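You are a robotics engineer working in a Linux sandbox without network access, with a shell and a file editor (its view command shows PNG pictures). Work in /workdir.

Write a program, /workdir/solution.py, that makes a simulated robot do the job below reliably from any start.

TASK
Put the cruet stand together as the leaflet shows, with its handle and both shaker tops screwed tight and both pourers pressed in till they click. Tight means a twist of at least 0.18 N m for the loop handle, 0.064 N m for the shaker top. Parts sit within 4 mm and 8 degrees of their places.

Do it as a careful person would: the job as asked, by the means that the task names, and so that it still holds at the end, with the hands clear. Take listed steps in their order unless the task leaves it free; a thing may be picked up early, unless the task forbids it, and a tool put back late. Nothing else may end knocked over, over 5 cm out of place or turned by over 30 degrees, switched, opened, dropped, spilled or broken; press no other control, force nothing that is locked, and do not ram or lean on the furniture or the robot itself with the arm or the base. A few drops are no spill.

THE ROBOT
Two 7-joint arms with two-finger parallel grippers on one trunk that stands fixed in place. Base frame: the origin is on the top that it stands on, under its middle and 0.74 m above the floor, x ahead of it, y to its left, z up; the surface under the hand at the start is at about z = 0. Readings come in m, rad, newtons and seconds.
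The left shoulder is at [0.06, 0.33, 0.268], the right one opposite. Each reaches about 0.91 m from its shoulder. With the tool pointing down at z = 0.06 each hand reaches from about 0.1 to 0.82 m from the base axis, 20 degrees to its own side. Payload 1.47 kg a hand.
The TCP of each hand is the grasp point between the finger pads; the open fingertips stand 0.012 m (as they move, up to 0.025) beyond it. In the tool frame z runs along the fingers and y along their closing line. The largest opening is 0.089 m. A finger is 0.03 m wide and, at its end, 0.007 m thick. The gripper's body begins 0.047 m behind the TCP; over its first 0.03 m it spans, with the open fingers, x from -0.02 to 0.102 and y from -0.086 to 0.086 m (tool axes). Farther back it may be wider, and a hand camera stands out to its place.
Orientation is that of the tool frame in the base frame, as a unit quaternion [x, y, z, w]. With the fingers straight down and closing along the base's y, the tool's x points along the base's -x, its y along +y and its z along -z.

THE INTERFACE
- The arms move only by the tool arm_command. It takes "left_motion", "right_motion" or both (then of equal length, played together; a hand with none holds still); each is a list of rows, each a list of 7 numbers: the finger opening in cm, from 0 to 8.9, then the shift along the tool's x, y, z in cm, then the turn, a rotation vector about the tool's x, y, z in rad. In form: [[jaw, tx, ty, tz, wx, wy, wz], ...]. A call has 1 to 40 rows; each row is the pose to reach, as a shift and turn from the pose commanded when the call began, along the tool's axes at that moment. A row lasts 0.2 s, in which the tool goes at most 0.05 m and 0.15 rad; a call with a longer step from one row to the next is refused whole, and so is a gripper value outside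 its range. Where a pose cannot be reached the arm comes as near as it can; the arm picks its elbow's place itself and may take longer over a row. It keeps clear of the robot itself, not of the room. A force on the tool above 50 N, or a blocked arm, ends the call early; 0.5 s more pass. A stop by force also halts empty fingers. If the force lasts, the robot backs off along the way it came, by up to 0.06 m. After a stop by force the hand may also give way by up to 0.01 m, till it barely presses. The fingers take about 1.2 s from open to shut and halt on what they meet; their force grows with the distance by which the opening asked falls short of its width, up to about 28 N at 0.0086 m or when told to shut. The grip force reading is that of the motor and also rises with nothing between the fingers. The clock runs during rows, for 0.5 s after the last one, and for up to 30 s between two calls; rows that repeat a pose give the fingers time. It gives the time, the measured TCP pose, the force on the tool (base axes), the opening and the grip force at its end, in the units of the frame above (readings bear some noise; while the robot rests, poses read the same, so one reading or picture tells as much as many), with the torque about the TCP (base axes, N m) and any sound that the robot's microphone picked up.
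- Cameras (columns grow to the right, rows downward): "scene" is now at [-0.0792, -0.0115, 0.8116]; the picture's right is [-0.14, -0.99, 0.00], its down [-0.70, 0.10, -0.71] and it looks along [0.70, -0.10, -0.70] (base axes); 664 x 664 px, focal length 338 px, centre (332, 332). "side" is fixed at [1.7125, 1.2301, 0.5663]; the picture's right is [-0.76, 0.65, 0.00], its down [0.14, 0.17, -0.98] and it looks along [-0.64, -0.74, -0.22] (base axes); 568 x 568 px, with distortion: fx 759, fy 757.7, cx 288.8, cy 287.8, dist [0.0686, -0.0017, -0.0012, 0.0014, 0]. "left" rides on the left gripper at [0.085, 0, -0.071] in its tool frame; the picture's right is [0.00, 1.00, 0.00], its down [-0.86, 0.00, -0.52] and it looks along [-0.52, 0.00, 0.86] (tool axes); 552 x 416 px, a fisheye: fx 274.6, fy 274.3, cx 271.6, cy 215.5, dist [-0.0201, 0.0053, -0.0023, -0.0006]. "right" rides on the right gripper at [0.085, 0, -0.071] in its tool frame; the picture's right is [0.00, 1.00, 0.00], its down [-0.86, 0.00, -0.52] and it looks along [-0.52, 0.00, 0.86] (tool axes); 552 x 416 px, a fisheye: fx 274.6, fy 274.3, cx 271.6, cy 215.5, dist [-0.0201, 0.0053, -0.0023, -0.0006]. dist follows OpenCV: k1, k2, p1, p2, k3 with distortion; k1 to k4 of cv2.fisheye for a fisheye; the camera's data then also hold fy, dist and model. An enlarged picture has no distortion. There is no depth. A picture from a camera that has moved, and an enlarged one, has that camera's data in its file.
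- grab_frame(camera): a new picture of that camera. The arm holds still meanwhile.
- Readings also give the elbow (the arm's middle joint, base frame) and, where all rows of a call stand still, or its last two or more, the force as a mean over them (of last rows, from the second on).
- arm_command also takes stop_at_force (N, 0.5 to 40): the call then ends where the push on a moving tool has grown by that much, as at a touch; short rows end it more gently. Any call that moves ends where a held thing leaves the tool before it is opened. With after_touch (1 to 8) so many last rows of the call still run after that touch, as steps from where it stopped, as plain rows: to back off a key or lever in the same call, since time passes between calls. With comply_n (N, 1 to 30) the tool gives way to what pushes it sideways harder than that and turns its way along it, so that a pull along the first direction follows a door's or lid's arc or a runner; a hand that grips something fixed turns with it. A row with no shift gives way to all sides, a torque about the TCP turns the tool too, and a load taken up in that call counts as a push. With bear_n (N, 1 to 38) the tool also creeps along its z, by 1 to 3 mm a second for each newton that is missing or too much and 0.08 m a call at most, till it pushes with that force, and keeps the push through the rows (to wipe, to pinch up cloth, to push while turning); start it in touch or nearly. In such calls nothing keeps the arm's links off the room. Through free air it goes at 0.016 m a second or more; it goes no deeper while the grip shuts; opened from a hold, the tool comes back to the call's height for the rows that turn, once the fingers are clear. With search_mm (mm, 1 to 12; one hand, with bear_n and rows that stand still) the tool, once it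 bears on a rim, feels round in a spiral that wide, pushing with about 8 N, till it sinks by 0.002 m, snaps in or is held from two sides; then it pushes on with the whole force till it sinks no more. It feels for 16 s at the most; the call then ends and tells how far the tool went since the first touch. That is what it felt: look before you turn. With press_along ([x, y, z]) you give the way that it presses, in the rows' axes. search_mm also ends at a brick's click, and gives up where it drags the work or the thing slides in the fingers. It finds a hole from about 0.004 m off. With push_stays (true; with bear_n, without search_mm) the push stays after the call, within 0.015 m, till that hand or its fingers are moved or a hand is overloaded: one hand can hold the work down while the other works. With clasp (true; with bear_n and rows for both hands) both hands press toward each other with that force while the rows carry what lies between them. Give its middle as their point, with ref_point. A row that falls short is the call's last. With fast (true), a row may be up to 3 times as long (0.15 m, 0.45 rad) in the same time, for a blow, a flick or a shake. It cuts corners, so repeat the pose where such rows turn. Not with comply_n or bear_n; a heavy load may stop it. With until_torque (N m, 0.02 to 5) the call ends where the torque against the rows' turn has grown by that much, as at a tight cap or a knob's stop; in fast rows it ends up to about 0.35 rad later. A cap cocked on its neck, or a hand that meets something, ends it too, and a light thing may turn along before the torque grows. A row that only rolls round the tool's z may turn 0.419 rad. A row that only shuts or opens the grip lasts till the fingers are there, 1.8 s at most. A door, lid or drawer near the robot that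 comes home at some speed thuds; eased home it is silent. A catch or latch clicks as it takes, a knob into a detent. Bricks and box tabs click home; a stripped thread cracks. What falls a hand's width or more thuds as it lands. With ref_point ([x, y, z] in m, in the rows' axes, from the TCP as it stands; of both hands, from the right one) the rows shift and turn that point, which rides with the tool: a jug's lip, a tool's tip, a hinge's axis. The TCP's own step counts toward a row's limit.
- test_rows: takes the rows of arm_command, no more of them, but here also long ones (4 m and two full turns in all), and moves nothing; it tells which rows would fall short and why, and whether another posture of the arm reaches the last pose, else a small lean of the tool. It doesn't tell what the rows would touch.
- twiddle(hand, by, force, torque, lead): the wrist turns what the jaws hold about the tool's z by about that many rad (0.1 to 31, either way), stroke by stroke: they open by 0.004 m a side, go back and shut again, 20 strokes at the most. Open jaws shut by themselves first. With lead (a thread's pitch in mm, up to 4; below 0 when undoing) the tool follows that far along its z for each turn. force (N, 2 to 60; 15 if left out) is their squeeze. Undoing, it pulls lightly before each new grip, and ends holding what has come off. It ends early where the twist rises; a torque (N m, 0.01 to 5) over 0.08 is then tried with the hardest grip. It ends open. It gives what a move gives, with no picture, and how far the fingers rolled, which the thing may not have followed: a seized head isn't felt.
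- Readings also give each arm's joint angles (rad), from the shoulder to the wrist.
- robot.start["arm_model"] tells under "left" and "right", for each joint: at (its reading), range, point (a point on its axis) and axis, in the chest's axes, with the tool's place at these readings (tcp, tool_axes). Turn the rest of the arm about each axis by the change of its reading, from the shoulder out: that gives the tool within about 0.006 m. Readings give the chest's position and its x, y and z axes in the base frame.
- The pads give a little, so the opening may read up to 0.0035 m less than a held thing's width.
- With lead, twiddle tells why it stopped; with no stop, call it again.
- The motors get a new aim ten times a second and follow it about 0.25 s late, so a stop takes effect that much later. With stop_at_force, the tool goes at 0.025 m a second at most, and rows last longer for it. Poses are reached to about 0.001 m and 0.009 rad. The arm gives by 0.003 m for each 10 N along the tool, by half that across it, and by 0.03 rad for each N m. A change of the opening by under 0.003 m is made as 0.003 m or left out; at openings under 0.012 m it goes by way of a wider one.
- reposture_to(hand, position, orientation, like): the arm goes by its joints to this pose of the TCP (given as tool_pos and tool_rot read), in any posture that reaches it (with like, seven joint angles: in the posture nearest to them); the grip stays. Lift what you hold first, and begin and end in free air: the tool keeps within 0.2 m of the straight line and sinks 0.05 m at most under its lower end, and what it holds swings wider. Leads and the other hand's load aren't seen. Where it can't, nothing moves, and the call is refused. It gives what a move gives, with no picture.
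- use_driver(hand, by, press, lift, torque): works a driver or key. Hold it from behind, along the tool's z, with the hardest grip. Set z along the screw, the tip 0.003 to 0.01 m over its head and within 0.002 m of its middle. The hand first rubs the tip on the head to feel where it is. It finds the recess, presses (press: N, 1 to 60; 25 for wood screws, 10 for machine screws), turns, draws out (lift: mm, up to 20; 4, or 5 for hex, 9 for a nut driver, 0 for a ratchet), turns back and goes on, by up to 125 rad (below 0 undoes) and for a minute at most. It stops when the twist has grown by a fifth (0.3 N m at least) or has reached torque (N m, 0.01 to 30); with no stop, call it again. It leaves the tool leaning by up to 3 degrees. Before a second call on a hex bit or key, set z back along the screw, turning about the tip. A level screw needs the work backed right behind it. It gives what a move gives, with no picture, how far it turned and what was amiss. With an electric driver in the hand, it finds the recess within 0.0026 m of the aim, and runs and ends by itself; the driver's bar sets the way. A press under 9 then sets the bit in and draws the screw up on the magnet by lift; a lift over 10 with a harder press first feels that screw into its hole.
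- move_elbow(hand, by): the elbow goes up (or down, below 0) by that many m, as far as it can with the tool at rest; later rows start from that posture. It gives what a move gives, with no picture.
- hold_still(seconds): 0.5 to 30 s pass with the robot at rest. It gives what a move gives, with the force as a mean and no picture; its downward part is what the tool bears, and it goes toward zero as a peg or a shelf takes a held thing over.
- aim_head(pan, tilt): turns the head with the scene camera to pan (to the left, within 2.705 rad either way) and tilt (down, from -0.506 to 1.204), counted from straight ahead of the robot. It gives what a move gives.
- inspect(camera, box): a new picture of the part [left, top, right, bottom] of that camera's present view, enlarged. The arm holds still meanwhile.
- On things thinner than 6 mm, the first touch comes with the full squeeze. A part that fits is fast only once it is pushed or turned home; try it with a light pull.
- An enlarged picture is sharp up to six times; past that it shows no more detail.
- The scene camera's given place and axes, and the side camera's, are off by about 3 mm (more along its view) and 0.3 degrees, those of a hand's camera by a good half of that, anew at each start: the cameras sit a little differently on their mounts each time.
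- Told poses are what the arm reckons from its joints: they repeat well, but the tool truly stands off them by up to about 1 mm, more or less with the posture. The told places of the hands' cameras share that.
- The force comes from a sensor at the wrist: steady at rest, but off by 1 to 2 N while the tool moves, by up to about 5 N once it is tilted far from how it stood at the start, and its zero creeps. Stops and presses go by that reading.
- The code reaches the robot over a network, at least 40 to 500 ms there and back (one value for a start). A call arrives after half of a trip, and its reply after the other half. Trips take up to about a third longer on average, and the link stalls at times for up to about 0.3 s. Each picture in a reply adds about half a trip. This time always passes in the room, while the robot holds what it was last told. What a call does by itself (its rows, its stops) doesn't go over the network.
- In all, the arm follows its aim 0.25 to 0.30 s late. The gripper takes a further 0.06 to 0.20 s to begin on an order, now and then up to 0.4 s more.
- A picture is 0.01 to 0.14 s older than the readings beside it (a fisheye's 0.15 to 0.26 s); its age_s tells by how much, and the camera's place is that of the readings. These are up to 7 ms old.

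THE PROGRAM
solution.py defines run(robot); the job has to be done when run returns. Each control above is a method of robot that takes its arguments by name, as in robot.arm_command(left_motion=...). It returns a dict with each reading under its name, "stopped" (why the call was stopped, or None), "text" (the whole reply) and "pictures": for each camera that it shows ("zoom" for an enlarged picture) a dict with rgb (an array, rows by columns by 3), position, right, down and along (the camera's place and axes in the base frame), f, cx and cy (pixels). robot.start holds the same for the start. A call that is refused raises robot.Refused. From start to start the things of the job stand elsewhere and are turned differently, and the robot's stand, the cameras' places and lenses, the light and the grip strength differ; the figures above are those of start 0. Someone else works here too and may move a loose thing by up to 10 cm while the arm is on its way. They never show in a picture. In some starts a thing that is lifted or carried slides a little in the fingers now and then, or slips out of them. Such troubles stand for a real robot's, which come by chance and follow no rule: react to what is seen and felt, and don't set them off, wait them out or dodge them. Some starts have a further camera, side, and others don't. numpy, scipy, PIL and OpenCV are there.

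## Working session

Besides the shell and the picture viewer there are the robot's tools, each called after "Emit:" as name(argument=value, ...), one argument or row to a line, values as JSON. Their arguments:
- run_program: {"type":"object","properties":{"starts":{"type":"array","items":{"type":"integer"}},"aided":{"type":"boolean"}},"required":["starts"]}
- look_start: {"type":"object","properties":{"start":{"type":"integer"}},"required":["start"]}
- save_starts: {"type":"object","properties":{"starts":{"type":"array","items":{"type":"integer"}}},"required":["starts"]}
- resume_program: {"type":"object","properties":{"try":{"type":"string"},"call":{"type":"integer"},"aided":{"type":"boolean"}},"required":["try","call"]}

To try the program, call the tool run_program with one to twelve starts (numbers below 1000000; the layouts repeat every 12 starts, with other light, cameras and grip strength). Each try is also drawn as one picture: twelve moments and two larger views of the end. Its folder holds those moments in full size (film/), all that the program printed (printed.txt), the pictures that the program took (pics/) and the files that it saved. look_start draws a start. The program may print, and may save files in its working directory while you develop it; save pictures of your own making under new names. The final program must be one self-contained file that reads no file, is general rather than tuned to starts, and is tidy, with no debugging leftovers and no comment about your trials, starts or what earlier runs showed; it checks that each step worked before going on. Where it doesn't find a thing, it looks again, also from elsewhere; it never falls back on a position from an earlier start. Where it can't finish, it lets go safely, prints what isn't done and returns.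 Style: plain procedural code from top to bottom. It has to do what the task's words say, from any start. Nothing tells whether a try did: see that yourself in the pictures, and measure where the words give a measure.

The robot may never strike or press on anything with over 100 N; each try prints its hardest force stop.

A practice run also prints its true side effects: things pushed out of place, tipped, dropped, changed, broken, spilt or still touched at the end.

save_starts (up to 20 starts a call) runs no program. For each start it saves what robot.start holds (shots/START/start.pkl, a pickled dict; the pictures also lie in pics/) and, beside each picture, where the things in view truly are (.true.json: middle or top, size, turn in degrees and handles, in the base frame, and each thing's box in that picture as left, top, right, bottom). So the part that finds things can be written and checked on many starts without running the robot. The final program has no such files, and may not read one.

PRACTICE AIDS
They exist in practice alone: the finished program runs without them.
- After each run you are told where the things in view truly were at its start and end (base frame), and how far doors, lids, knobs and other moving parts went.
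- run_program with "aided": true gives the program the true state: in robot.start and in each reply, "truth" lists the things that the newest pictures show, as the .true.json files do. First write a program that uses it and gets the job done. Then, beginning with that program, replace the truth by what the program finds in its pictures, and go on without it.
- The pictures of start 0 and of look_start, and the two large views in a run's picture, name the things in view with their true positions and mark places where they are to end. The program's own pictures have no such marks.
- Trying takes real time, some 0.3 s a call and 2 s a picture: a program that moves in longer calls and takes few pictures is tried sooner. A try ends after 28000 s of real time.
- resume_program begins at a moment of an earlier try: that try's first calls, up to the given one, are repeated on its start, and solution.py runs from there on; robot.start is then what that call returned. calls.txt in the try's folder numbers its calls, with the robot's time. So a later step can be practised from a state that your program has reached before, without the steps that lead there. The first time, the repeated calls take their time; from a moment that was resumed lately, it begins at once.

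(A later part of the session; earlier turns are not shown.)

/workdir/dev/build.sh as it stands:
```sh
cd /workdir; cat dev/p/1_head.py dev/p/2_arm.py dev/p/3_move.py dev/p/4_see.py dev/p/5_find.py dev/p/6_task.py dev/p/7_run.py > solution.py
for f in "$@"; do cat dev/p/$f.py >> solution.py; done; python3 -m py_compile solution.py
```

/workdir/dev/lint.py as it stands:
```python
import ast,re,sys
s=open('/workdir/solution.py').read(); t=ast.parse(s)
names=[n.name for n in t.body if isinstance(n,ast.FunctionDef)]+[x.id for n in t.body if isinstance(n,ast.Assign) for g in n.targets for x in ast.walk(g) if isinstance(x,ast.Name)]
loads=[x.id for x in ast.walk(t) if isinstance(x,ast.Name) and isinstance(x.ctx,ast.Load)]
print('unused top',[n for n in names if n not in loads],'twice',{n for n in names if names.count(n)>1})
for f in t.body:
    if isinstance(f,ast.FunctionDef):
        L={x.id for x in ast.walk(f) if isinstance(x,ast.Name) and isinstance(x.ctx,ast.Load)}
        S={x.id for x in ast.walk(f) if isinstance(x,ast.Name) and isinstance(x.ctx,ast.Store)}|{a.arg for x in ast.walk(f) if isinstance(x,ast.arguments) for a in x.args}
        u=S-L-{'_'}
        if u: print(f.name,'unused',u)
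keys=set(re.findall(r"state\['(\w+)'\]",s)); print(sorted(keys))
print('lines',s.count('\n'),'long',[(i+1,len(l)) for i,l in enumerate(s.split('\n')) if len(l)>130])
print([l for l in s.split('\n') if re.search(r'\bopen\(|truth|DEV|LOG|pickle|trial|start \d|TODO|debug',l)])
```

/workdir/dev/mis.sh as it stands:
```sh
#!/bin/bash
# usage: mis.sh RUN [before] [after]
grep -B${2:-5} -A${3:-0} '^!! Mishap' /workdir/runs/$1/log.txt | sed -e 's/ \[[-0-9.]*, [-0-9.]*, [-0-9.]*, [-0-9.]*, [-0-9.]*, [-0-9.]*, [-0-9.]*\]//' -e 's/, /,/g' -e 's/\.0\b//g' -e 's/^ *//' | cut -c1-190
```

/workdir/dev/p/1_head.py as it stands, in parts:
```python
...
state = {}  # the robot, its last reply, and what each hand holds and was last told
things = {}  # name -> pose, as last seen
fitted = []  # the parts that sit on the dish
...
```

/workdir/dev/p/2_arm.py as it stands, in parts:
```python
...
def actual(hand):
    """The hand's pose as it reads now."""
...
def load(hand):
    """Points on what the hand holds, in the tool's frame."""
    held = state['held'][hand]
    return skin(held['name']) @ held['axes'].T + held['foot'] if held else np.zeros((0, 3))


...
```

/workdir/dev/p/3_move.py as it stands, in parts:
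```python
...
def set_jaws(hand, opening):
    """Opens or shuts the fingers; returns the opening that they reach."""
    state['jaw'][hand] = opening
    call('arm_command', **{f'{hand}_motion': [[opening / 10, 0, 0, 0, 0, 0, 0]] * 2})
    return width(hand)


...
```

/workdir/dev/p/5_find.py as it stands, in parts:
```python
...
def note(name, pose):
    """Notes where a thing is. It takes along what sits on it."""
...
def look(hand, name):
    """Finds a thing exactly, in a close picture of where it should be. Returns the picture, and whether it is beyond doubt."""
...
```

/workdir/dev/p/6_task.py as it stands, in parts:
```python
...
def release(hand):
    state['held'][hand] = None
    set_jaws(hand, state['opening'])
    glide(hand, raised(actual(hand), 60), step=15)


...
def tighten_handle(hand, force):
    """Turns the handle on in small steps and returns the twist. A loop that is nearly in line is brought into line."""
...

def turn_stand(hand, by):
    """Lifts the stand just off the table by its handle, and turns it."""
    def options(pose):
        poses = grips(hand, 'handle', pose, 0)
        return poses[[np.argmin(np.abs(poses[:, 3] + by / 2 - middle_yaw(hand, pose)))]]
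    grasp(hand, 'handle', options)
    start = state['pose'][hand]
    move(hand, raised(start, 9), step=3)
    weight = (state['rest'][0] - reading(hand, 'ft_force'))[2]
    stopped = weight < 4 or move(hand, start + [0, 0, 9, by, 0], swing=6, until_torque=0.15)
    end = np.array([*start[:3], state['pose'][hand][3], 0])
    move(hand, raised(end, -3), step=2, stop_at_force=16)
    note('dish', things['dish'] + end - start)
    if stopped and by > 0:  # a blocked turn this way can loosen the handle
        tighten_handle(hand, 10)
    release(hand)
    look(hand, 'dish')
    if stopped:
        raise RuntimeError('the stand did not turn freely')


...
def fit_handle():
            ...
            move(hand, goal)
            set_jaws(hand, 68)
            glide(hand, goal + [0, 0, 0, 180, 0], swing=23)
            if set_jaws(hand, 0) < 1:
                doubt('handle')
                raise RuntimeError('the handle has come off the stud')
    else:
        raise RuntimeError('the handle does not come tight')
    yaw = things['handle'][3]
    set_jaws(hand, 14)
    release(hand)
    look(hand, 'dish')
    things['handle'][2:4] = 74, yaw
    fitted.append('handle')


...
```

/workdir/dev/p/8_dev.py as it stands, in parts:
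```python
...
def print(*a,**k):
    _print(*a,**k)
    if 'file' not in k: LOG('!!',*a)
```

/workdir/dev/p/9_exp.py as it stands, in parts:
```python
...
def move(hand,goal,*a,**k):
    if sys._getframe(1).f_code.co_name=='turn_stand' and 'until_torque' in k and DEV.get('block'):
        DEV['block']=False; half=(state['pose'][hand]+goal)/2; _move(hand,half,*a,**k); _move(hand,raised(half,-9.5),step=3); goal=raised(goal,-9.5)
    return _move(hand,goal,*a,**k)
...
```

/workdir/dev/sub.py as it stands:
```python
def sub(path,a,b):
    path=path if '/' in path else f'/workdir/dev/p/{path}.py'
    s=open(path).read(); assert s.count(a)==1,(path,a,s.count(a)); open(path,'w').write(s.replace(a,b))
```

Emit:
run_program(
  starts=[135,124],
  aided=true,
)

```text
start 135: the program ran to its end; ended at 696 s after 375 calls; force stops 0; side effects: none; picture: runs/060_start135/film.png
truly, at the start (base frame, m): cruet stand dish middle [0.522, -0.132, 0.044], turned 4.0 degrees; ring carrier middle [0.448, -0.5, 0.038], turned 91.0 degrees; oil cruet middle [0.601, -0.443, 0.059], turned 91.0 degrees; vinegar cruet middle [0.447, 0.105, 0.059], turned 90.0 degrees; salt shaker middle [0.547, 0.105, 0.035], turned 90.0 degrees; pepper shaker middle [0.602, -0.523, 0.035], turned 91.0 degrees; toothpick holder middle [0.637, 0.1, 0.038], turned 90.0 degrees; loop handle middle [0.543, -0.599, 0.052], turned 91.0 degrees; pourer middle [0.543, 0.19, 0.016], turned -87.0 degrees; pourer middle [0.451, 0.175, 0.016], turned 150.0 degrees; shaker top middle [0.599, 0.204, 0.013], turned -80.0 degrees; shaker top middle [0.484, 0.338, 0.009], turned -84.0 degrees; cruet leaflet middle [0.227, -0.126, 0.133], turned 88.0 degrees; right cruet tray middle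 [0.547, 0.175, 0.008], turned 90.0 degrees; red staff t-shirt middle [0.513, 0.487, 0.044], its own corners (two of the hem, then the upper outer ends) [[0.521, 0.392, 0.005], [0.494, 0.497, 0.002], [0.642, 0.406, 0.012], [0.453, 0.417, 0.001]], the middle of its top edge [0.545, 0.597, 0.005], 12% lying open
truly, at the end (base frame, m): cruet stand dish middle [0.503, -0.099, 0.044], turned 112.0 degrees; ring carrier middle [0.496, -0.102, 0.04], turned -69.0 degrees; oil cruet middle [0.601, -0.443, 0.059], turned 91.0 degrees; vinegar cruet middle [0.447, 0.105, 0.059], turned 90.0 degrees; salt shaker middle [0.463, -0.065, 0.037], turned -129.0 degrees; pepper shaker middle [0.495, -0.151, 0.037], turned 105.0 degrees; toothpick holder middle [0.456, -0.118, 0.04], turned 24.0 degrees; loop handle middle [0.503, -0.099, 0.122], turned -43.0 degrees; pourer middle [0.541, 0.189, 0.016], turned -175.0 degrees; pourer middle [0.45, 0.173, 0.016], turned -127.0 degrees; shaker top middle [0.599, 0.204, 0.013], turned -80.0 degrees; shaker top middle [0.484, 0.338, 0.009], turned -84.0 degrees; red staff t-shirt middle [0.513, 0.487, 0.044], its own corners (two of the hem, then the upper outer ends) [[0.521, 0.392, 0.005], [0.494, 0.497, 0.002], [0.642, 0.406, 0.012], [0.453, 0.417, 0.001]], the middle of its top edge [0.545, 0.597, 0.005], 12% lying open; left cruet tray middle [0.502, -0.519, 0.01], turned 91.0 degrees
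Mishap: the left hand did not get where it should: stopped in row 4 (left hand): the held thing left the tool; the commanded pose is now the measured one.
blocked: the stand did not turn freely
The cruet stand is together.

start 124: the program ran to its end; ended at 684 s after 354 calls; force stops 0; side effects: none; picture: runs/060_start124/film.png
truly, at the start (base frame, m): cruet stand dish middle [0.627, -0.084, 0.044], turned -78.0 degrees; ring carrier middle [0.467, -0.416, 0.038], turned 93.0 degrees; oil cruet middle [0.619, -0.353, 0.059], turned 93.0 degrees; vinegar cruet middle [0.447, 0.105, 0.059], turned 90.0 degrees; salt shaker middle [0.547, 0.105, 0.035], turned 90.0 degrees; pepper shaker middle [0.623, -0.433, 0.035], turned 93.0 degrees; toothpick holder middle [0.637, 0.1, 0.038], turned 90.0 degrees; loop handle middle [0.566, -0.511, 0.052], turned 93.0 degrees; pourer middle [0.485, 0.283, 0.016], turned -39.0 degrees; pourer middle [0.657, 0.176, 0.016], turned 58.0 degrees; shaker top middle [0.591, 0.345, 0.009], turned -152.0 degrees; shaker top middle [0.556, 0.157, 0.013], turned -49.0 degrees; cruet leaflet middle [0.219, -0.264, 0.133], turned 91.0 degrees; right cruet tray middle [0.547, 0.175, 0.008], turned 90.0 degrees
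truly, at the end (base frame, m): cruet stand dish middle [0.497, -0.1, 0.044], turned -171.0 degrees; ring carrier middle [0.505, -0.099, 0.04], turned 98.0 degrees; oil cruet middle [0.619, -0.353, 0.059], turned 93.0 degrees; vinegar cruet middle [0.447, 0.105, 0.059], turned 90.0 degrees; salt shaker middle [0.53, -0.142, 0.037], turned 40.0 degrees; pepper shaker middle [0.516, -0.051, 0.037], turned -108.0 degrees; toothpick holder middle [0.548, -0.093, 0.04], turned -171.0 degrees; loop handle middle [0.497, -0.1, 0.122], turned 99.0 degrees; pourer middle [0.484, 0.281, 0.016], turned -122.0 degrees; pourer middle [0.655, 0.177, 0.016], turned 149.0 degrees; shaker top middle [0.591, 0.345, 0.009], turned -152.0 degrees; shaker top middle [0.556, 0.157, 0.013], turned -49.0 degrees; red staff t-shirt middle [0.512, 0.487, 0.044], its own corners (two of the hem, then the upper outer ends) [[0.521, 0.393, 0.005], [0.493, 0.497, 0.002], [0.642, 0.406, 0.012], [0.453, 0.417, 0.001]], the middle of its top edge [0.545, 0.598, 0.005], 12% lying open; left cruet tray middle [0.523, -0.433, 0.01], turned 93.0 degrees; cruet leaflet middle [0.219, -0.264, 0.133], turned 91.0 degrees
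blocked: the stand did not turn freely
blocked: the stand did not turn freely
The cruet stand is together.
```

```bash
cd /workdir; for s in 135 124; do echo "== $s"; grep -E "turn_stand<|tighten_handle|^!!|LOOK k[0-9]* (handle|dish)|STEP" runs/060_start$s/log.txt | awk '/STEP fit_handle/{f=1} f' | grep -v "grasp<\|release<\|push<" | sed -e 's/ \[[-0-9.]*, [-0-9.]*, [-0-9.]*, [-0-9.]*, [-0-9.]*, [-0-9.]*, [-0-9.]*\]//' -e 's/, /,/g' -e 's/\.0\b//g' -e 's/^ *//' -e 's/ rate.*true/ true/' -e 's/stopped in row//' -e 's/(.* hand)://' | awk '/STEP blocked/{g=1} /STEP fill/{g=0} g||/tighten|Mishap/' | cut -c1-130; done
```

```text
== 135
#172 362 tighten_handle<fit_handle r [501.2,-100,150,-155.9,0.2] F[-2,-2,4.7] T0.27 w8.1
#173 363 tighten_handle<fit_handle r [501.2,-100,149.9,-158.7,0.2] F[-2.1,-2,5.5] T0.3 w8.1
#174 364 tighten_handle<fit_handle r [501.2,-99.9,149.9,-161.6,0.2] F[-0.3,-1.4,4] T0.37 w8.1
#175 365 tighten_handle<fit_handle r [501.2,-99.7,149.9,-164.5,0.2] F[-1.4,-1.6,4.2] T0.4 w8.1
#176 366 tighten_handle<fit_handle r [501.3,-99.5,149.9,-167.6,0.3] F[-1,-0.2,4] T0.3 w8.1
== STEP blocked (40,) a029 after call 180
LOOK k030 dish [500.8,-99.3,0,-172.9,0] true yaw 7 tilt 0
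LOOK k031 dish [500.8,-99.4,0,-172.9,0] true yaw 7 tilt 0
#188 382 turn_stand<blocked r [500.7,-100.1,159.2,-167.6,-0.2] F[0.2,-0.1,-7.7] T-0.01 w8.1
#189 383 turn_stand<blocked r [501.1,-99.7,159,-147.7,-0.4] F[0.6,-0.2,-7.4] T-0.01 w8.1
#190 385 turn_stand<blocked r [501,-99.5,150.1,-147.2,0] F[0.8,-0.2,-6.4] T-0.01 w8.1
#191 387 turn_stand<blocked r [500.5,-99.5,149.8,-127.4,-0.2] F[0.8,0.4,-6.3] T0 w8.1
#192 388 turn_stand<blocked r [500.5,-99.8,149.8,-127.4,-0.2] F[-0.6,-0.6,-0.8] T0 w8.1
LOOK k032 dish [500.6,-100.2,0,-133.3,0] true yaw 47 tilt 0
LOOK k033 handle [500.9,-99.9,74,-36.7,0] true yaw -37 tilt 0
!! Mishap: the left hand did not get where it should:  4  the held thing left the tool; the commanded pose is now the measured one
== STEP blocked (40,) a058 after call 323
LOOK k059 dish [501.4,-100.2,0,-112.7,0] true yaw 68 tilt 0
LOOK k060 dish [501.7,-100.3,0,-112.7,0] true yaw 68 tilt 0
#332 630 turn_stand<blocked l [502.3,-100.1,159,74.2,-0.1] F[0.5,-0.7,-8.9] T-0.02 w8.1
#333 631 turn_stand<blocked l [501.6,-100.5,158.9,93.6,0] F[0.2,-0.9,-9.4] T-0.02 w8.1
#334 633 turn_stand<blocked l [502,-100.8,150.2,93.6,-0] F[0.7,-0.9,-7.6] T-0.02 w8.1
#335 636 turn_stand<blocked l [501.7,-100.1,150.1,113.9,0.1] F[1,-0.7,-6.1] T0 w8.1
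#336 637 turn_stand<blocked l [501.7,-100.1,150.1,113.9,0.1] F[-0.2,0.4,-1.6] T0.01 w8.1
LOOK k061 dish [502.4,-100.5,0,-76.4,0] true yaw 104 tilt 0
LOOK k062 handle [502.4,-101.6,74,25.2,0] true yaw 24 tilt 0
== STEP blocked (-40,) a063 after call 340
LOOK k064 dish [502.2,-100.4,0,-76.4,0] true yaw 104 tilt 0
LOOK k065 dish [502.3,-100.2,0,-76.4,0] true yaw 104 tilt 0
#348 653 turn_stand<blocked l [501.9,-100.9,155.4,115.3,0.1] F[0.2,-0.7,-9.4] T-0.02 w8.1
#349 654 turn_stand<blocked l [501.8,-101.2,158.6,95.3,-0.2] F[0.3,-0.8,-9.5] T-0.01 w8.1
#350 656 turn_stand<blocked l [502.6,-101.1,150.7,95.3,-0.1] F[1.3,-0.3,-6] T-0.02 w8.1
#351 658 turn_stand<blocked l [502.6,-100.4,150.6,77.8,-0.1] F[0.3,-0.7,-7.3] T-0.1 w8.1  4  TORQUE
#352 659 turn_stand<blocked l [502.8,-100.5,150.7,78.2,-0.2] F[-2.5,3.4,-1.7] T-0.06 w8.1
LOOK k066 dish [503.1,-99.3,0,-109.3,0] true yaw 71 tilt 0
!! blocked: the stand did not turn freely
LOOK k067 handle [503,-99.2,74,-12.6,0] true yaw -12 tilt 0
== STEP blocked (60,) a068 after call 356
LOOK k069 dish [502.8,-98.8,0,-109.3,0] true yaw 71 tilt 0
LOOK k070 dish [503.3,-98.9,0,-109.3,0] true yaw 71 tilt 0
#364 674 turn_stand<blocked l [503.4,-99.1,155.8,77.7,-0.1] F[0.3,-0.6,-9.5] T-0.02 w8.1
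#365 676 turn_stand<blocked l [503.4,-98.7,156.2,107.4,-0.1] F[0.2,-0.7,-9.4] T-0.02 w8.1
#366 678 turn_stand<blocked l [504,-98.8,150.6,107.4,0] F[1.7,-1,-6.3] T-0.01 w8.1
#367 681 turn_stand<blocked l [502.8,-98.7,150,137.4,0] F[-0.6,-0.6,-6] T-0.04 w8.1
#368 682 turn_stand<blocked l [503.1,-98.8,150.1,137.3,-0.1] F[-3.3,1.3,-2.5] T-0.03 w8.1
LOOK k071 dish [503.4,-98.9,0,-68.5,0] true yaw 112 tilt 0
LOOK k072 handle [503.9,-99.4,74,46.9,0] true yaw 47 tilt 0
!! The cruet stand is together.
== 124
#168 355 tighten_handle<fit_handle r [500.6,-99.2,149.6,-159,0] F[-0.2,-0.9,4.8] T0.15 w7.9
#169 356 tighten_handle<fit_handle r [500.6,-99.2,149.6,-162.1,0] F[0,-1.1,5.1] T0.19 w7.9
#170 357 tighten_handle<fit_handle r [500.6,-99.3,149.6,-164.8,0] F[0.1,-1.2,5.1] T0.23 w7.9
#171 358 tighten_handle<fit_handle r [500.6,-99.3,149.6,-167.8,0] F[0.1,-1.1,5.1] T0.32 w7.9
== STEP blocked (40,) a029 after call 175
LOOK k030 dish [499.7,-99.5,0,-170.1,0] true yaw -80 tilt 0
LOOK k031 dish [499.9,-99.1,0,-170.1,0] true yaw -80 tilt 0
#183 374 turn_stand<blocked r [499.3,-99.4,159.4,-168.3,-0.2] F[-0.3,0,-7.3] T0.01 w7.9
#184 376 turn_stand<blocked r [499.7,-99,158.2,-148.1,-0.1] F[0,0,-7.5] T0 w7.9
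#185 378 turn_stand<blocked r [499.7,-99.1,150.1,-148.1,-0.1] F[0.7,0,-5.1] T0.01 w7.9
#186 379 turn_stand<blocked r [499.7,-99.4,150,-128.2,-0.1] F[-0.1,-0.1,-6.2] T-0.02 w7.9
#187 381 turn_stand<blocked r [499.7,-99.4,150,-128.2,-0.1] F[-2.4,-1.3,0.3] T0 w7.9
LOOK k032 dish [499.4,-99.2,0,-130.5,0] true yaw -40 tilt 0
LOOK k033 handle [498.9,-100.7,74,-38.6,0] true yaw -38 tilt 0
== STEP blocked (40,) a061 after call 294
LOOK k062 dish [497,-103.1,0,-311.6,0] true yaw 139 tilt 0
LOOK k063 dish [497,-102.9,0,-311.8,0] true yaw 139 tilt 0
#302 609 turn_stand<blocked l [497,-101.1,159.3,50.1,-0.2] F[-0.3,-0.2,-8.4] T-0.01 w7.9
#303 610 turn_stand<blocked l [497.2,-101.7,157.9,70,-0.1] F[0.1,0.1,-9.1] T0 w7.9
#304 612 turn_stand<blocked l [496.8,-101.5,150.4,70,-0.1] F[-1,0.3,-6.8] T0.01 w7.9
#305 614 turn_stand<blocked l [497.3,-100.5,150.1,86.7,-0.1] F[0.3,-0.1,-7.7] T0.01 w7.9  4  TORQUE
#306 615 turn_stand<blocked l [497.5,-100.8,150.3,86.8,-0.2] F[-1.9,3.5,-2.9] T0.01 w7.9
#311 621 tighten_handle<turn_stand l [497.3,-100.6,150.1,84.2,0.3] F[-0.7,1.1,10] T0.32 w7.9
LOOK k064 dish [497.2,-101.7,0,-276.6,0] true yaw 174 tilt 0
!! blocked: the stand did not turn freely
LOOK k065 handle [497.1,-100.2,74,-185.2,0] true yaw 174 tilt 0
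== STEP blocked (-40,) a066 after call 315
LOOK k067 dish [497.2,-101.2,0,-276.6,0] true yaw 174 tilt 0
LOOK k068 dish [497.2,-101.6,0,-276.4,0] true yaw 174 tilt 0
#323 636 turn_stand<blocked l [497.2,-100.4,158.9,85.2,-0.1] F[0.1,0.1,-8.9] T-0.01 w7.9
#324 638 turn_stand<blocked l [496.9,-100.4,158.6,65.1,-0.1] F[-0.2,0.3,-9.2] T0 w7.9
#325 640 turn_stand<blocked l [496.7,-100.1,149.4,65.1,-0.1] F[-0.4,0.4,-8.1] T0 w7.9
#326 641 turn_stand<blocked l [497.5,-100.3,149.5,45.2,0.1] F[0.8,1.7,-6.4] T0.07 w7.9
#327 643 turn_stand<blocked l [497.6,-100.2,149.4,45.2,0.1] F[-0.7,3,-2.9] T0.04 w7.9
LOOK k069 dish [496.1,-101.4,0,-315.8,0] true yaw 135 tilt 0
LOOK k070 handle [496.7,-100.3,74,-224.4,0] true yaw 135 tilt 0
== STEP blocked (60,) a071 after call 331
LOOK k072 dish [496.4,-101.2,0,-315.8,0] true yaw 135 tilt 0
LOOK k073 dish [496.5,-101.4,0,-315.8,0] true yaw 135 tilt 0
#339 658 turn_stand<blocked l [497.3,-99.6,158.3,45.6,-0.2] F[0,0.1,-9.2] T-0.02 w7.9
#340 660 turn_stand<blocked l [497.3,-100.2,158.6,75.5,-0.3] F[-0.6,0.5,-9.3] T0 w7.9
#341 662 turn_stand<blocked l [496.9,-99.7,150.9,75.7,-0.2] F[-0.7,1.2,-6.1] T0 w7.9
#342 664 turn_stand<blocked l [496.8,-99.9,150.3,100.4,0.1] F[-0.1,0.8,-7.4] T0.03 w7.9  6  TORQUE
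#343 666 turn_stand<blocked l [497,-100.3,150.5,100.4,0] F[-2.8,4.5,-1.5] T0.02 w7.9
#347 670 tighten_handle<turn_stand l [496.9,-99.9,150.2,98.4,0.6] F[-1.3,2.5,9.3] T0.38 w7.9
LOOK k074 dish [497.1,-100.9,0,-261.6,0] true yaw -171 tilt 0
!! blocked: the stand did not turn freely
LOOK k075 handle [496.6,-99.3,74,-171.1,0] true yaw 189 tilt 0
!! The cruet stand is together.
```

```bash
cd /workdir; cat > dev/hrel.py <<'E'
import pickle,glob,sys,numpy as np
for run in [r for p in sys.argv[1:] for r in sorted(glob.glob(f'/workdir/runs/{p}'))]:
    seq=[]
    for f in sorted(glob.glob(run+'/k[0-9]*.pkl')):
        try: k=pickle.load(open(f,'rb'))
        except Exception: continue
        T={t['name']:t for t in k.get('truth') or []}
        if 'handle' in k['fitted'] and 'loop handle' in T and 'ring carrier' in T:
            rel=round((T['loop handle']['yaw']-T['ring carrier']['yaw']+90)%180-90); ex=T['loop handle']
            if not seq or abs(rel-seq[-1][1])>=2: seq.append((k['calls'],rel))
    if seq: print(run[14:],seq)
print(ex)
E
python3 dev/hrel.py '052*' '055*' '058*' '059*' '060*'
```

```text
052_start101 [(187, 2)]
052_start103 [(244, -1)]
052_start106 [(187, 1)]
052_start108 [(196, 1)]
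052_start109 [(242, 2)]
052_start110 [(188, 1)]
052_start111 [(184, 3)]
052_start112 [(183, 1)]
055_start113 [(184, 0)]
055_start114 [(196, 1)]
055_start115 [(233, 6)]
055_start116 [(188, 2)]
055_start117 [(192, 1)]
055_start118 [(278, 0)]
055_start119 [(256, 1)]
055_start120 [(200, 1)]
058_start121 [(182, 6)]
058_start122 [(191, 2)]
058_start123 [(183, 4)]
058_start124 [(182, 11)]
058_start125 [(185, 7)]
058_start126 [(193, 2)]
058_start127 [(182, 1)]
058_start128 [(185, -1)]
059_start129 [(185, 1)]
059_start130 [(180, 1)]
059_start131 [(193, 3)]
059_start132 [(188, 2)]
059_start133 [(229, 5)]
059_start134 [(189, 2)]
059_start135 [(188, 2)]
059_start136 [(188, 7)]
060_start124 [(177, 2)]
060_start135 [(182, 6), (339, 11), (355, 8), (371, 26)]
{'name': 'loop handle', 'centre': [0.503, -0.099, 0.122], 'size': [0.049, 0.016, 0.096], 'yaw': -43.0, 'tilt': 0, 'foot_top_z': [0.074, 0.17]}
```

```bash
cd /workdir; python3 - <<'E'
exec(open('/workdir/dev/sub.py').read())
s=open('dev/p/6_task.py').read()
a=s.index("    end = np.array([*start[:3], state['pose'][hand][3], 0])"); b=s.index("    if stopped:\n        raise RuntimeError('the stand did not turn freely')")
s=s[:a]+"""    move(hand, [*start[:2], start[2] - 3, state['pose'][hand][3], 0], step=2, stop_at_force=16)
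    if stopped or by > 0:  # if the stand has brushed the table, that may have loosened the handle
        for force in (8, 12, 16, 20):
            if tighten_handle(hand, force) > 0.25:
                break
    note('dish', things['dish'] + [0, 0, 0, actual(hand)[3] - start[3], 0])
    leave_handle(hand)
"""+s[b:]
s=s.replace("def turn_stand(", '''def leave_handle(hand):
    """Lets go of the handle and looks where the stand is. The fingers tell the loop's yaw better than a picture does."""
    yaw = actual(hand)[3] + 90
    set_jaws(hand, 14)
    release(hand)
    look(hand, 'dish')
    things['handle'][2:4] = 74, yaw


def turn_stand(''')
open('dev/p/6_task.py','w').write(s)
sub('6_task', """    yaw = things['handle'][3]
    set_jaws(hand, 14)
    release(hand)
    look(hand, 'dish')
    things['handle'][2:4] = 74, yaw
    fitted.append('handle')
""", """    leave_handle(hand)
    fitted.append('handle')
""")
E
sed -n '/^def tighten_handle/,/^def present/p' dev/p/6_task.py; bash dev/mis.sh 060_start135 5 | head -8; bash dev/build.sh 8_dev 9_exp
```

```text
def tighten_handle(hand, force):
    """Turns the handle on in small steps and returns the twist. A loop that is nearly in line is brought into line."""
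    push(hand, [0, 0, force], state['rest'][0])
    most = 0
    for _ in range(12):
        send(hand, state['pose'][hand] - [0, 0, 0, 3, 0])
        twist = (reading(hand, 'ft_torque') - state['rest'][1])[2]
        most = max(most, twist)
        if most > 0.28 and not (twist == most < 0.5 and 4 < wrap(state['pose'][hand][3] - things['dish'][3], 180) < 20):
            break
    return most


def leave_handle(hand):
    """Lets go of the handle and looks where the stand is. The fingers tell the loop's yaw better than a picture does."""
    yaw = actual(hand)[3] + 90
    set_jaws(hand, 14)
    release(hand)
    look(hand, 'dish')
    things['handle'][2:4] = 74, yaw


def turn_stand(hand, by):
    """Lifts the stand just off the table by its handle, and turns it."""
    def options(pose):
        poses = grips(hand, 'handle', pose, 0)
        return poses[[np.argmin(np.abs(poses[:, 3] + by / 2 - middle_yaw(hand, pose)))]]
    grasp(hand, 'handle', options)
    start = state['pose'][hand]
    move(hand, raised(start, 9), step=3)
    weight = (state['rest'][0] - reading(hand, 'ft_force'))[2]
    stopped = weight < 4 or move(hand, start + [0, 0, 9, by, 0], swing=6, until_torque=0.15)
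    move(hand, [*start[:2], start[2] - 3, state['pose'][hand][3], 0], step=2, stop_at_force=16)
    if stopped or by > 0:  # if the stand has brushed the table, that may have loosened the handle
        for force in (8, 12, 16, 20):
            if tighten_handle(hand, force) > 0.25:
                break
    note('dish', things['dish'] + [0, 0, 0, actual(hand)[3] - start[3], 0])
    leave_handle(hand)
    if stopped:
        raise RuntimeError('the stand did not turn freely')


def present(hand, rate, enough):
LOOK k051 salt [548.1,104.8,4,0,0] rate 0.78 moved 0.4 ERR [1.1,-0.2,0] true yaw 90 tilt 0
#262 530 grasp<insert l [547.9,104.7,102.8,159.9,-20.3] F[-0.2,-1,-0.2] T-0.07 w43.7
#263 532 grasp<insert l [548.6,104.6,67.5,159.9,-20.3] F[-0.3,-1,0] T-0.06 w43.7
#264 533 set_jaws<grasp l [548.7,104.4,67.8,160.3,-20.1] F[-0.3,-0.8,0.2] T-0.07 w31.9
#265 535 travel<deliver l [548.4,104.6,89.1,160.3,-20.1] F[-0.3,-1.1,0.5] T-0.07 w23.5 stopped in row 4 (left hand): the held thing left the tool
!! Mishap: the left hand did not get where it should: stopped in row 4 (left hand): the held thing left the tool; the commanded pose is now the measured one.
```

Emit:
run_program(
  starts=[135,125],
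  aided=true,
)

```text
start 135: the program ran to its end; ended at 729 s after 400 calls; force stops 0; side effects: none; picture: runs/061_start135/film.png
truly, at the start (base frame, m): cruet stand dish middle [0.522, -0.132, 0.044], turned 4.0 degrees; ring carrier middle [0.448, -0.5, 0.038], turned 91.0 degrees; oil cruet middle [0.601, -0.443, 0.059], turned 91.0 degrees; vinegar cruet middle [0.447, 0.105, 0.059], turned 90.0 degrees; salt shaker middle [0.547, 0.105, 0.035], turned 90.0 degrees; pepper shaker middle [0.602, -0.523, 0.035], turned 91.0 degrees; toothpick holder middle [0.637, 0.1, 0.038], turned 90.0 degrees; loop handle middle [0.543, -0.599, 0.052], turned 91.0 degrees; pourer middle [0.543, 0.19, 0.016], turned -87.0 degrees; pourer middle [0.451, 0.175, 0.016], turned 150.0 degrees; shaker top middle [0.599, 0.204, 0.013], turned -80.0 degrees; shaker top middle [0.484, 0.338, 0.009], turned -84.0 degrees; cruet leaflet middle [0.227, -0.126, 0.133], turned 88.0 degrees; right cruet tray middle [0.547, 0.175, 0.008], turned 90.0 degrees; red staff t-shirt middle [0.513, 0.487, 0.044], its own corners (two of the hem, then the upper outer ends) [[0.521, 0.392, 0.005], [0.494, 0.497, 0.002], [0.642, 0.406, 0.012], [0.453, 0.417, 0.001]], the middle of its top edge [0.545, 0.597, 0.005], 12% lying open
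truly, at the end (base frame, m): cruet stand dish middle [0.498, -0.101, 0.044], turned 119.0 degrees; ring carrier middle [0.491, -0.106, 0.04], turned -61.0 degrees; oil cruet middle [0.601, -0.443, 0.059], turned 91.0 degrees; vinegar cruet middle [0.447, 0.105, 0.059], turned 90.0 degrees; salt shaker middle [0.454, -0.074, 0.037], turned -126.0 degrees; pepper shaker middle [0.498, -0.155, 0.037], turned 117.0 degrees; toothpick holder middle [0.454, -0.126, 0.04], turned -109.0 degrees; loop handle middle [0.498, -0.101, 0.122], turned -62.0 degrees; pourer middle [0.541, 0.189, 0.016], turned -175.0 degrees; pourer middle [0.45, 0.173, 0.016], turned -127.0 degrees; shaker top middle [0.599, 0.204, 0.013], turned -80.0 degrees; shaker top middle [0.484, 0.338, 0.009], turned -84.0 degrees; red staff t-shirt middle [0.513, 0.487, 0.044], its own corners (two of the hem, then the upper outer ends) [[0.521, 0.392, 0.005], [0.494, 0.497, 0.002], [0.642, 0.406, 0.012], [0.453, 0.417, 0.001]], the middle of its top edge [0.545, 0.597, 0.005], 12% lying open; left cruet tray middle [0.502, -0.519, 0.01], turned 91.0 degrees
Mishap: the carrier is not where it should be.
blocked: the stand did not turn freely
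The cruet stand is together.

start 125: the program ran to its end; ended at 723 s after 360 calls; force stops 0; side effects: none; picture: runs/061_start125/film.png
truly, at the start (base frame, m): cruet stand dish middle [0.586, -0.139, 0.044], turned 12.0 degrees; ring carrier middle [0.471, -0.462, 0.038], turned 98.0 degrees; oil cruet middle [0.616, -0.386, 0.059], turned 98.0 degrees; vinegar cruet middle [0.468, 0.095, 0.059], turned 96.0 degrees; salt shaker middle [0.567, 0.106, 0.035], turned 96.0 degrees; pepper shaker middle [0.627, -0.466, 0.035], turned 98.0 degrees; toothpick holder middle [0.657, 0.111, 0.038], turned 96.0 degrees; loop handle middle [0.577, -0.548, 0.052], turned 98.0 degrees; pourer middle [0.673, 0.288, 0.016], turned -13.0 degrees; pourer middle [0.584, 0.257, 0.016], turned -43.0 degrees; shaker top middle [0.468, 0.194, 0.013], turned 83.0 degrees; shaker top middle [0.559, 0.185, 0.013], turned 75.0 degrees; right cruet tray middle [0.559, 0.176, 0.008], turned 96.0 degrees; cruet leaflet middle [0.223, -0.038, 0.133], turned 86.0 degrees; red staff t-shirt middle [0.512, 0.487, 0.044], its own corners (two of the hem, then the upper outer ends) [[0.521, 0.393, 0.005], [0.493, 0.497, 0.002], [0.642, 0.406, 0.012], [0.453, 0.417, 0.001]], the middle of its top edge [0.545, 0.598, 0.005], 12% lying open; left cruet tray middle [0.527, -0.474, 0.01], turned 98.0 degrees
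truly, at the end (base frame, m): cruet stand dish middle [0.524, -0.101, 0.044], turned -89.0 degrees; ring carrier middle [0.532, -0.101, 0.04], turned 90.0 degrees; oil cruet middle [0.616, -0.386, 0.059], turned 98.0 degrees; vinegar cruet middle [0.468, 0.095, 0.059], turned 96.0 degrees; salt shaker middle [0.549, -0.147, 0.037], turned 36.0 degrees; pepper shaker middle [0.549, -0.055, 0.037], turned -92.0 degrees; toothpick holder middle [0.574, -0.101, 0.04], turned -163.0 degrees; loop handle middle [0.524, -0.101, 0.122], turned 88.0 degrees; pourer middle [0.673, 0.286, 0.016], turned -95.0 degrees; pourer middle [0.582, 0.255, 0.016], turned -125.0 degrees; shaker top middle [0.468, 0.194, 0.013], turned 83.0 degrees; shaker top middle [0.559, 0.185, 0.013], turned 75.0 degrees; red staff t-shirt middle [0.512, 0.487, 0.044], its own corners (two of the hem, then the upper outer ends) [[0.521, 0.393, 0.005], [0.493, 0.497, 0.002], [0.642, 0.406, 0.012], [0.453, 0.417, 0.001]], the middle of its top edge [0.545, 0.598, 0.005], 12% lying open; left cruet tray middle [0.527, -0.474, 0.01], turned 98.0 degrees
The cruet stand is together.
```

```bash
cd /workdir; python3 dev/hrel.py '061*' | head -2; for s in 135 125; do echo "== $s"; grep -E "^#[0-9]+ [0-9]+ tighten_handle|STEP blocked" runs/061_start$s/log.txt | sed -e 's/ w[0-9].*//' -e 's/, /,/g' -e 's/tighten_handle<//' | cut -c1-100; done; grep -A7 "held thing left" runs/060_start135/log.txt | sed -e 's/ \[[-0-9.]*, [-0-9.]*, [-0-9.]*, [-0-9.]*, [-0-9.]*, [-0-9.]*, [-0-9.]*\]//' -e 's/, /,/g' | cut -c1-140 | tail -7
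```

```text
061_start125 [(177, 2), (196, 0), (356, -2)]
061_start135 [(245, 5), (304, 2), (377, 0)]
== 135
#235 444 fit_handle r [500.1,-99.8,149.8,-155.4,-0.0] F[0.5,-1.7,5.6] T0.25
#236 445 fit_handle r [500.0,-99.8,149.8,-158.4,0.1] F[0.2,-1.5,5.5] T0.36
#237 446 fit_handle r [500.1,-99.8,149.8,-161.4,0.1] F[0.4,-1.7,5.5] T0.4
#238 447 fit_handle r [500.0,-99.8,149.8,-164.1,0.1] F[0.8,-1.3,4.3] T0.48
#239 448 fit_handle r [499.9,-99.5,149.7,-167.3,-0.0] F[1.3,-1.0,5.2] T0.46
== STEP blocked (40,) a034 after call 243
#259 476 turn_stand r [499.9,-100.0,150.1,-128.9,0.2] F[-0.1,-2.1,8.4] T0.47
#300 553 turn_stand r [499.2,-100.5,149.6,-111.0,-0.1] F[-2.0,-1.9,9.9] T0.31
== STEP blocked (40,) a060 after call 340
#356 661 turn_stand l [500.1,-100.7,149.9,100.1,0.2] F[-1.7,1.2,7.2] T0.32
== STEP blocked (-40,) a065 after call 361
== STEP blocked (60,) a070 after call 378
#393 715 turn_stand l [500.1,-103.2,150.3,117.6,0.2] F[-2.2,0.9,8.3] T0.36
== 125
#169 362 fit_handle r [527.8,-100.1,149.9,-162.8,-0.1] F[0.0,-0.7,4.8] T0.2
#170 364 fit_handle r [527.8,-100.1,149.9,-165.6,-0.1] F[-0.1,-0.6,4.9] T0.28
#171 364 fit_handle r [527.8,-100.1,149.9,-168.4,-0.1] F[0.2,-0.9,4.5] T0.31
== STEP blocked (40,) a029 after call 175
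#192 394 turn_stand r [527.1,-100.6,150.1,-130.8,0.1] F[-0.9,-0.8,7.9] T0.31
== STEP blocked (40,) a061 after call 299
#314 651 turn_stand l [525.8,-101.3,149.8,68.9,0.1] F[-1.4,-0.2,6.8] T0.42
== STEP blocked (-40,) a066 after call 319
== STEP blocked (60,) a071 after call 336
#352 707 turn_stand l [524.2,-101.6,149.9,87.6,0.1] F[-1.7,0.2,7.2] T0.41
#266 536 travel<let_go l [548.2,104.6,97.5,159.7,-20.1] F[-0.1,-1.0,-0.8] T-0.06 w23.5
#267 538 let_go<attempt l [548.7,104.5,89.1,159.9,-20.1] F[-0.5,-1.0,0.4] T-0.06 w23.5 stopped in row 6 (left hand): TOUCH
#268 540 set_jaws<let_go l [548.6,104.5,89.1,159.9,-20.1] F[-0.3,-1.1,-0.1] T-0.07 w43.7
#269 544 let_go<attempt l [548.2,104.4,149.3,159.7,-20.1] F[-0.2,-1.0,-0.3] T-0.07 w43.7
#270 545 set_elbow<travel l [547.2,104.7,260.1,159.9,-20.1] F[-0.2,-1.3,-0.2] T-0.08 w43.7
#271 547 set_elbow<travel l [548.5,104.8,260.4,159.9,-20.1] F[-0.4,-1.5,-0.1] T-0.09 w43.7
#272 549 travel<survey l [470.4,100.5,340.3,-179.9,14.9] F[0.9,0.1,-0.1] T-0.02 w43.7
```

```bash
cd /workdir; bash dev/build.sh; python3 dev/lint.py; cp solution.py dev/sol_062.py; md5sum solution.py; tail -12 solution.py
```

```text
unused top [] twice set()
['aim', 'cloth', 'doubts', 'failed', 'fallen', 'held', 'jaw', 'lens', 'loose', 'model', 'opening', 'pose', 'reply', 'rest', 'robot', 'site', 'snapped', 'sunk', 'turned']
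lines 1649 long []
[]
3afc23baf4c616ed8dc8b9ca965c0cfe  solution.py
def run(robot):
    begin(robot)
    left = list(STEPS)
    while left and attempt(*left[0][1:]):
        del left[0]
    for hand in HANDS * 2:
        try:
            let_go(hand)
            park(hand)
        except (RuntimeError, robot.Refused) as mishap:
            print(f'Mishap: {mishap}.')
    print(f'Not done: {"; ".join(step[0] for step in left)}.' if left else 'The cruet stand is together.')
```

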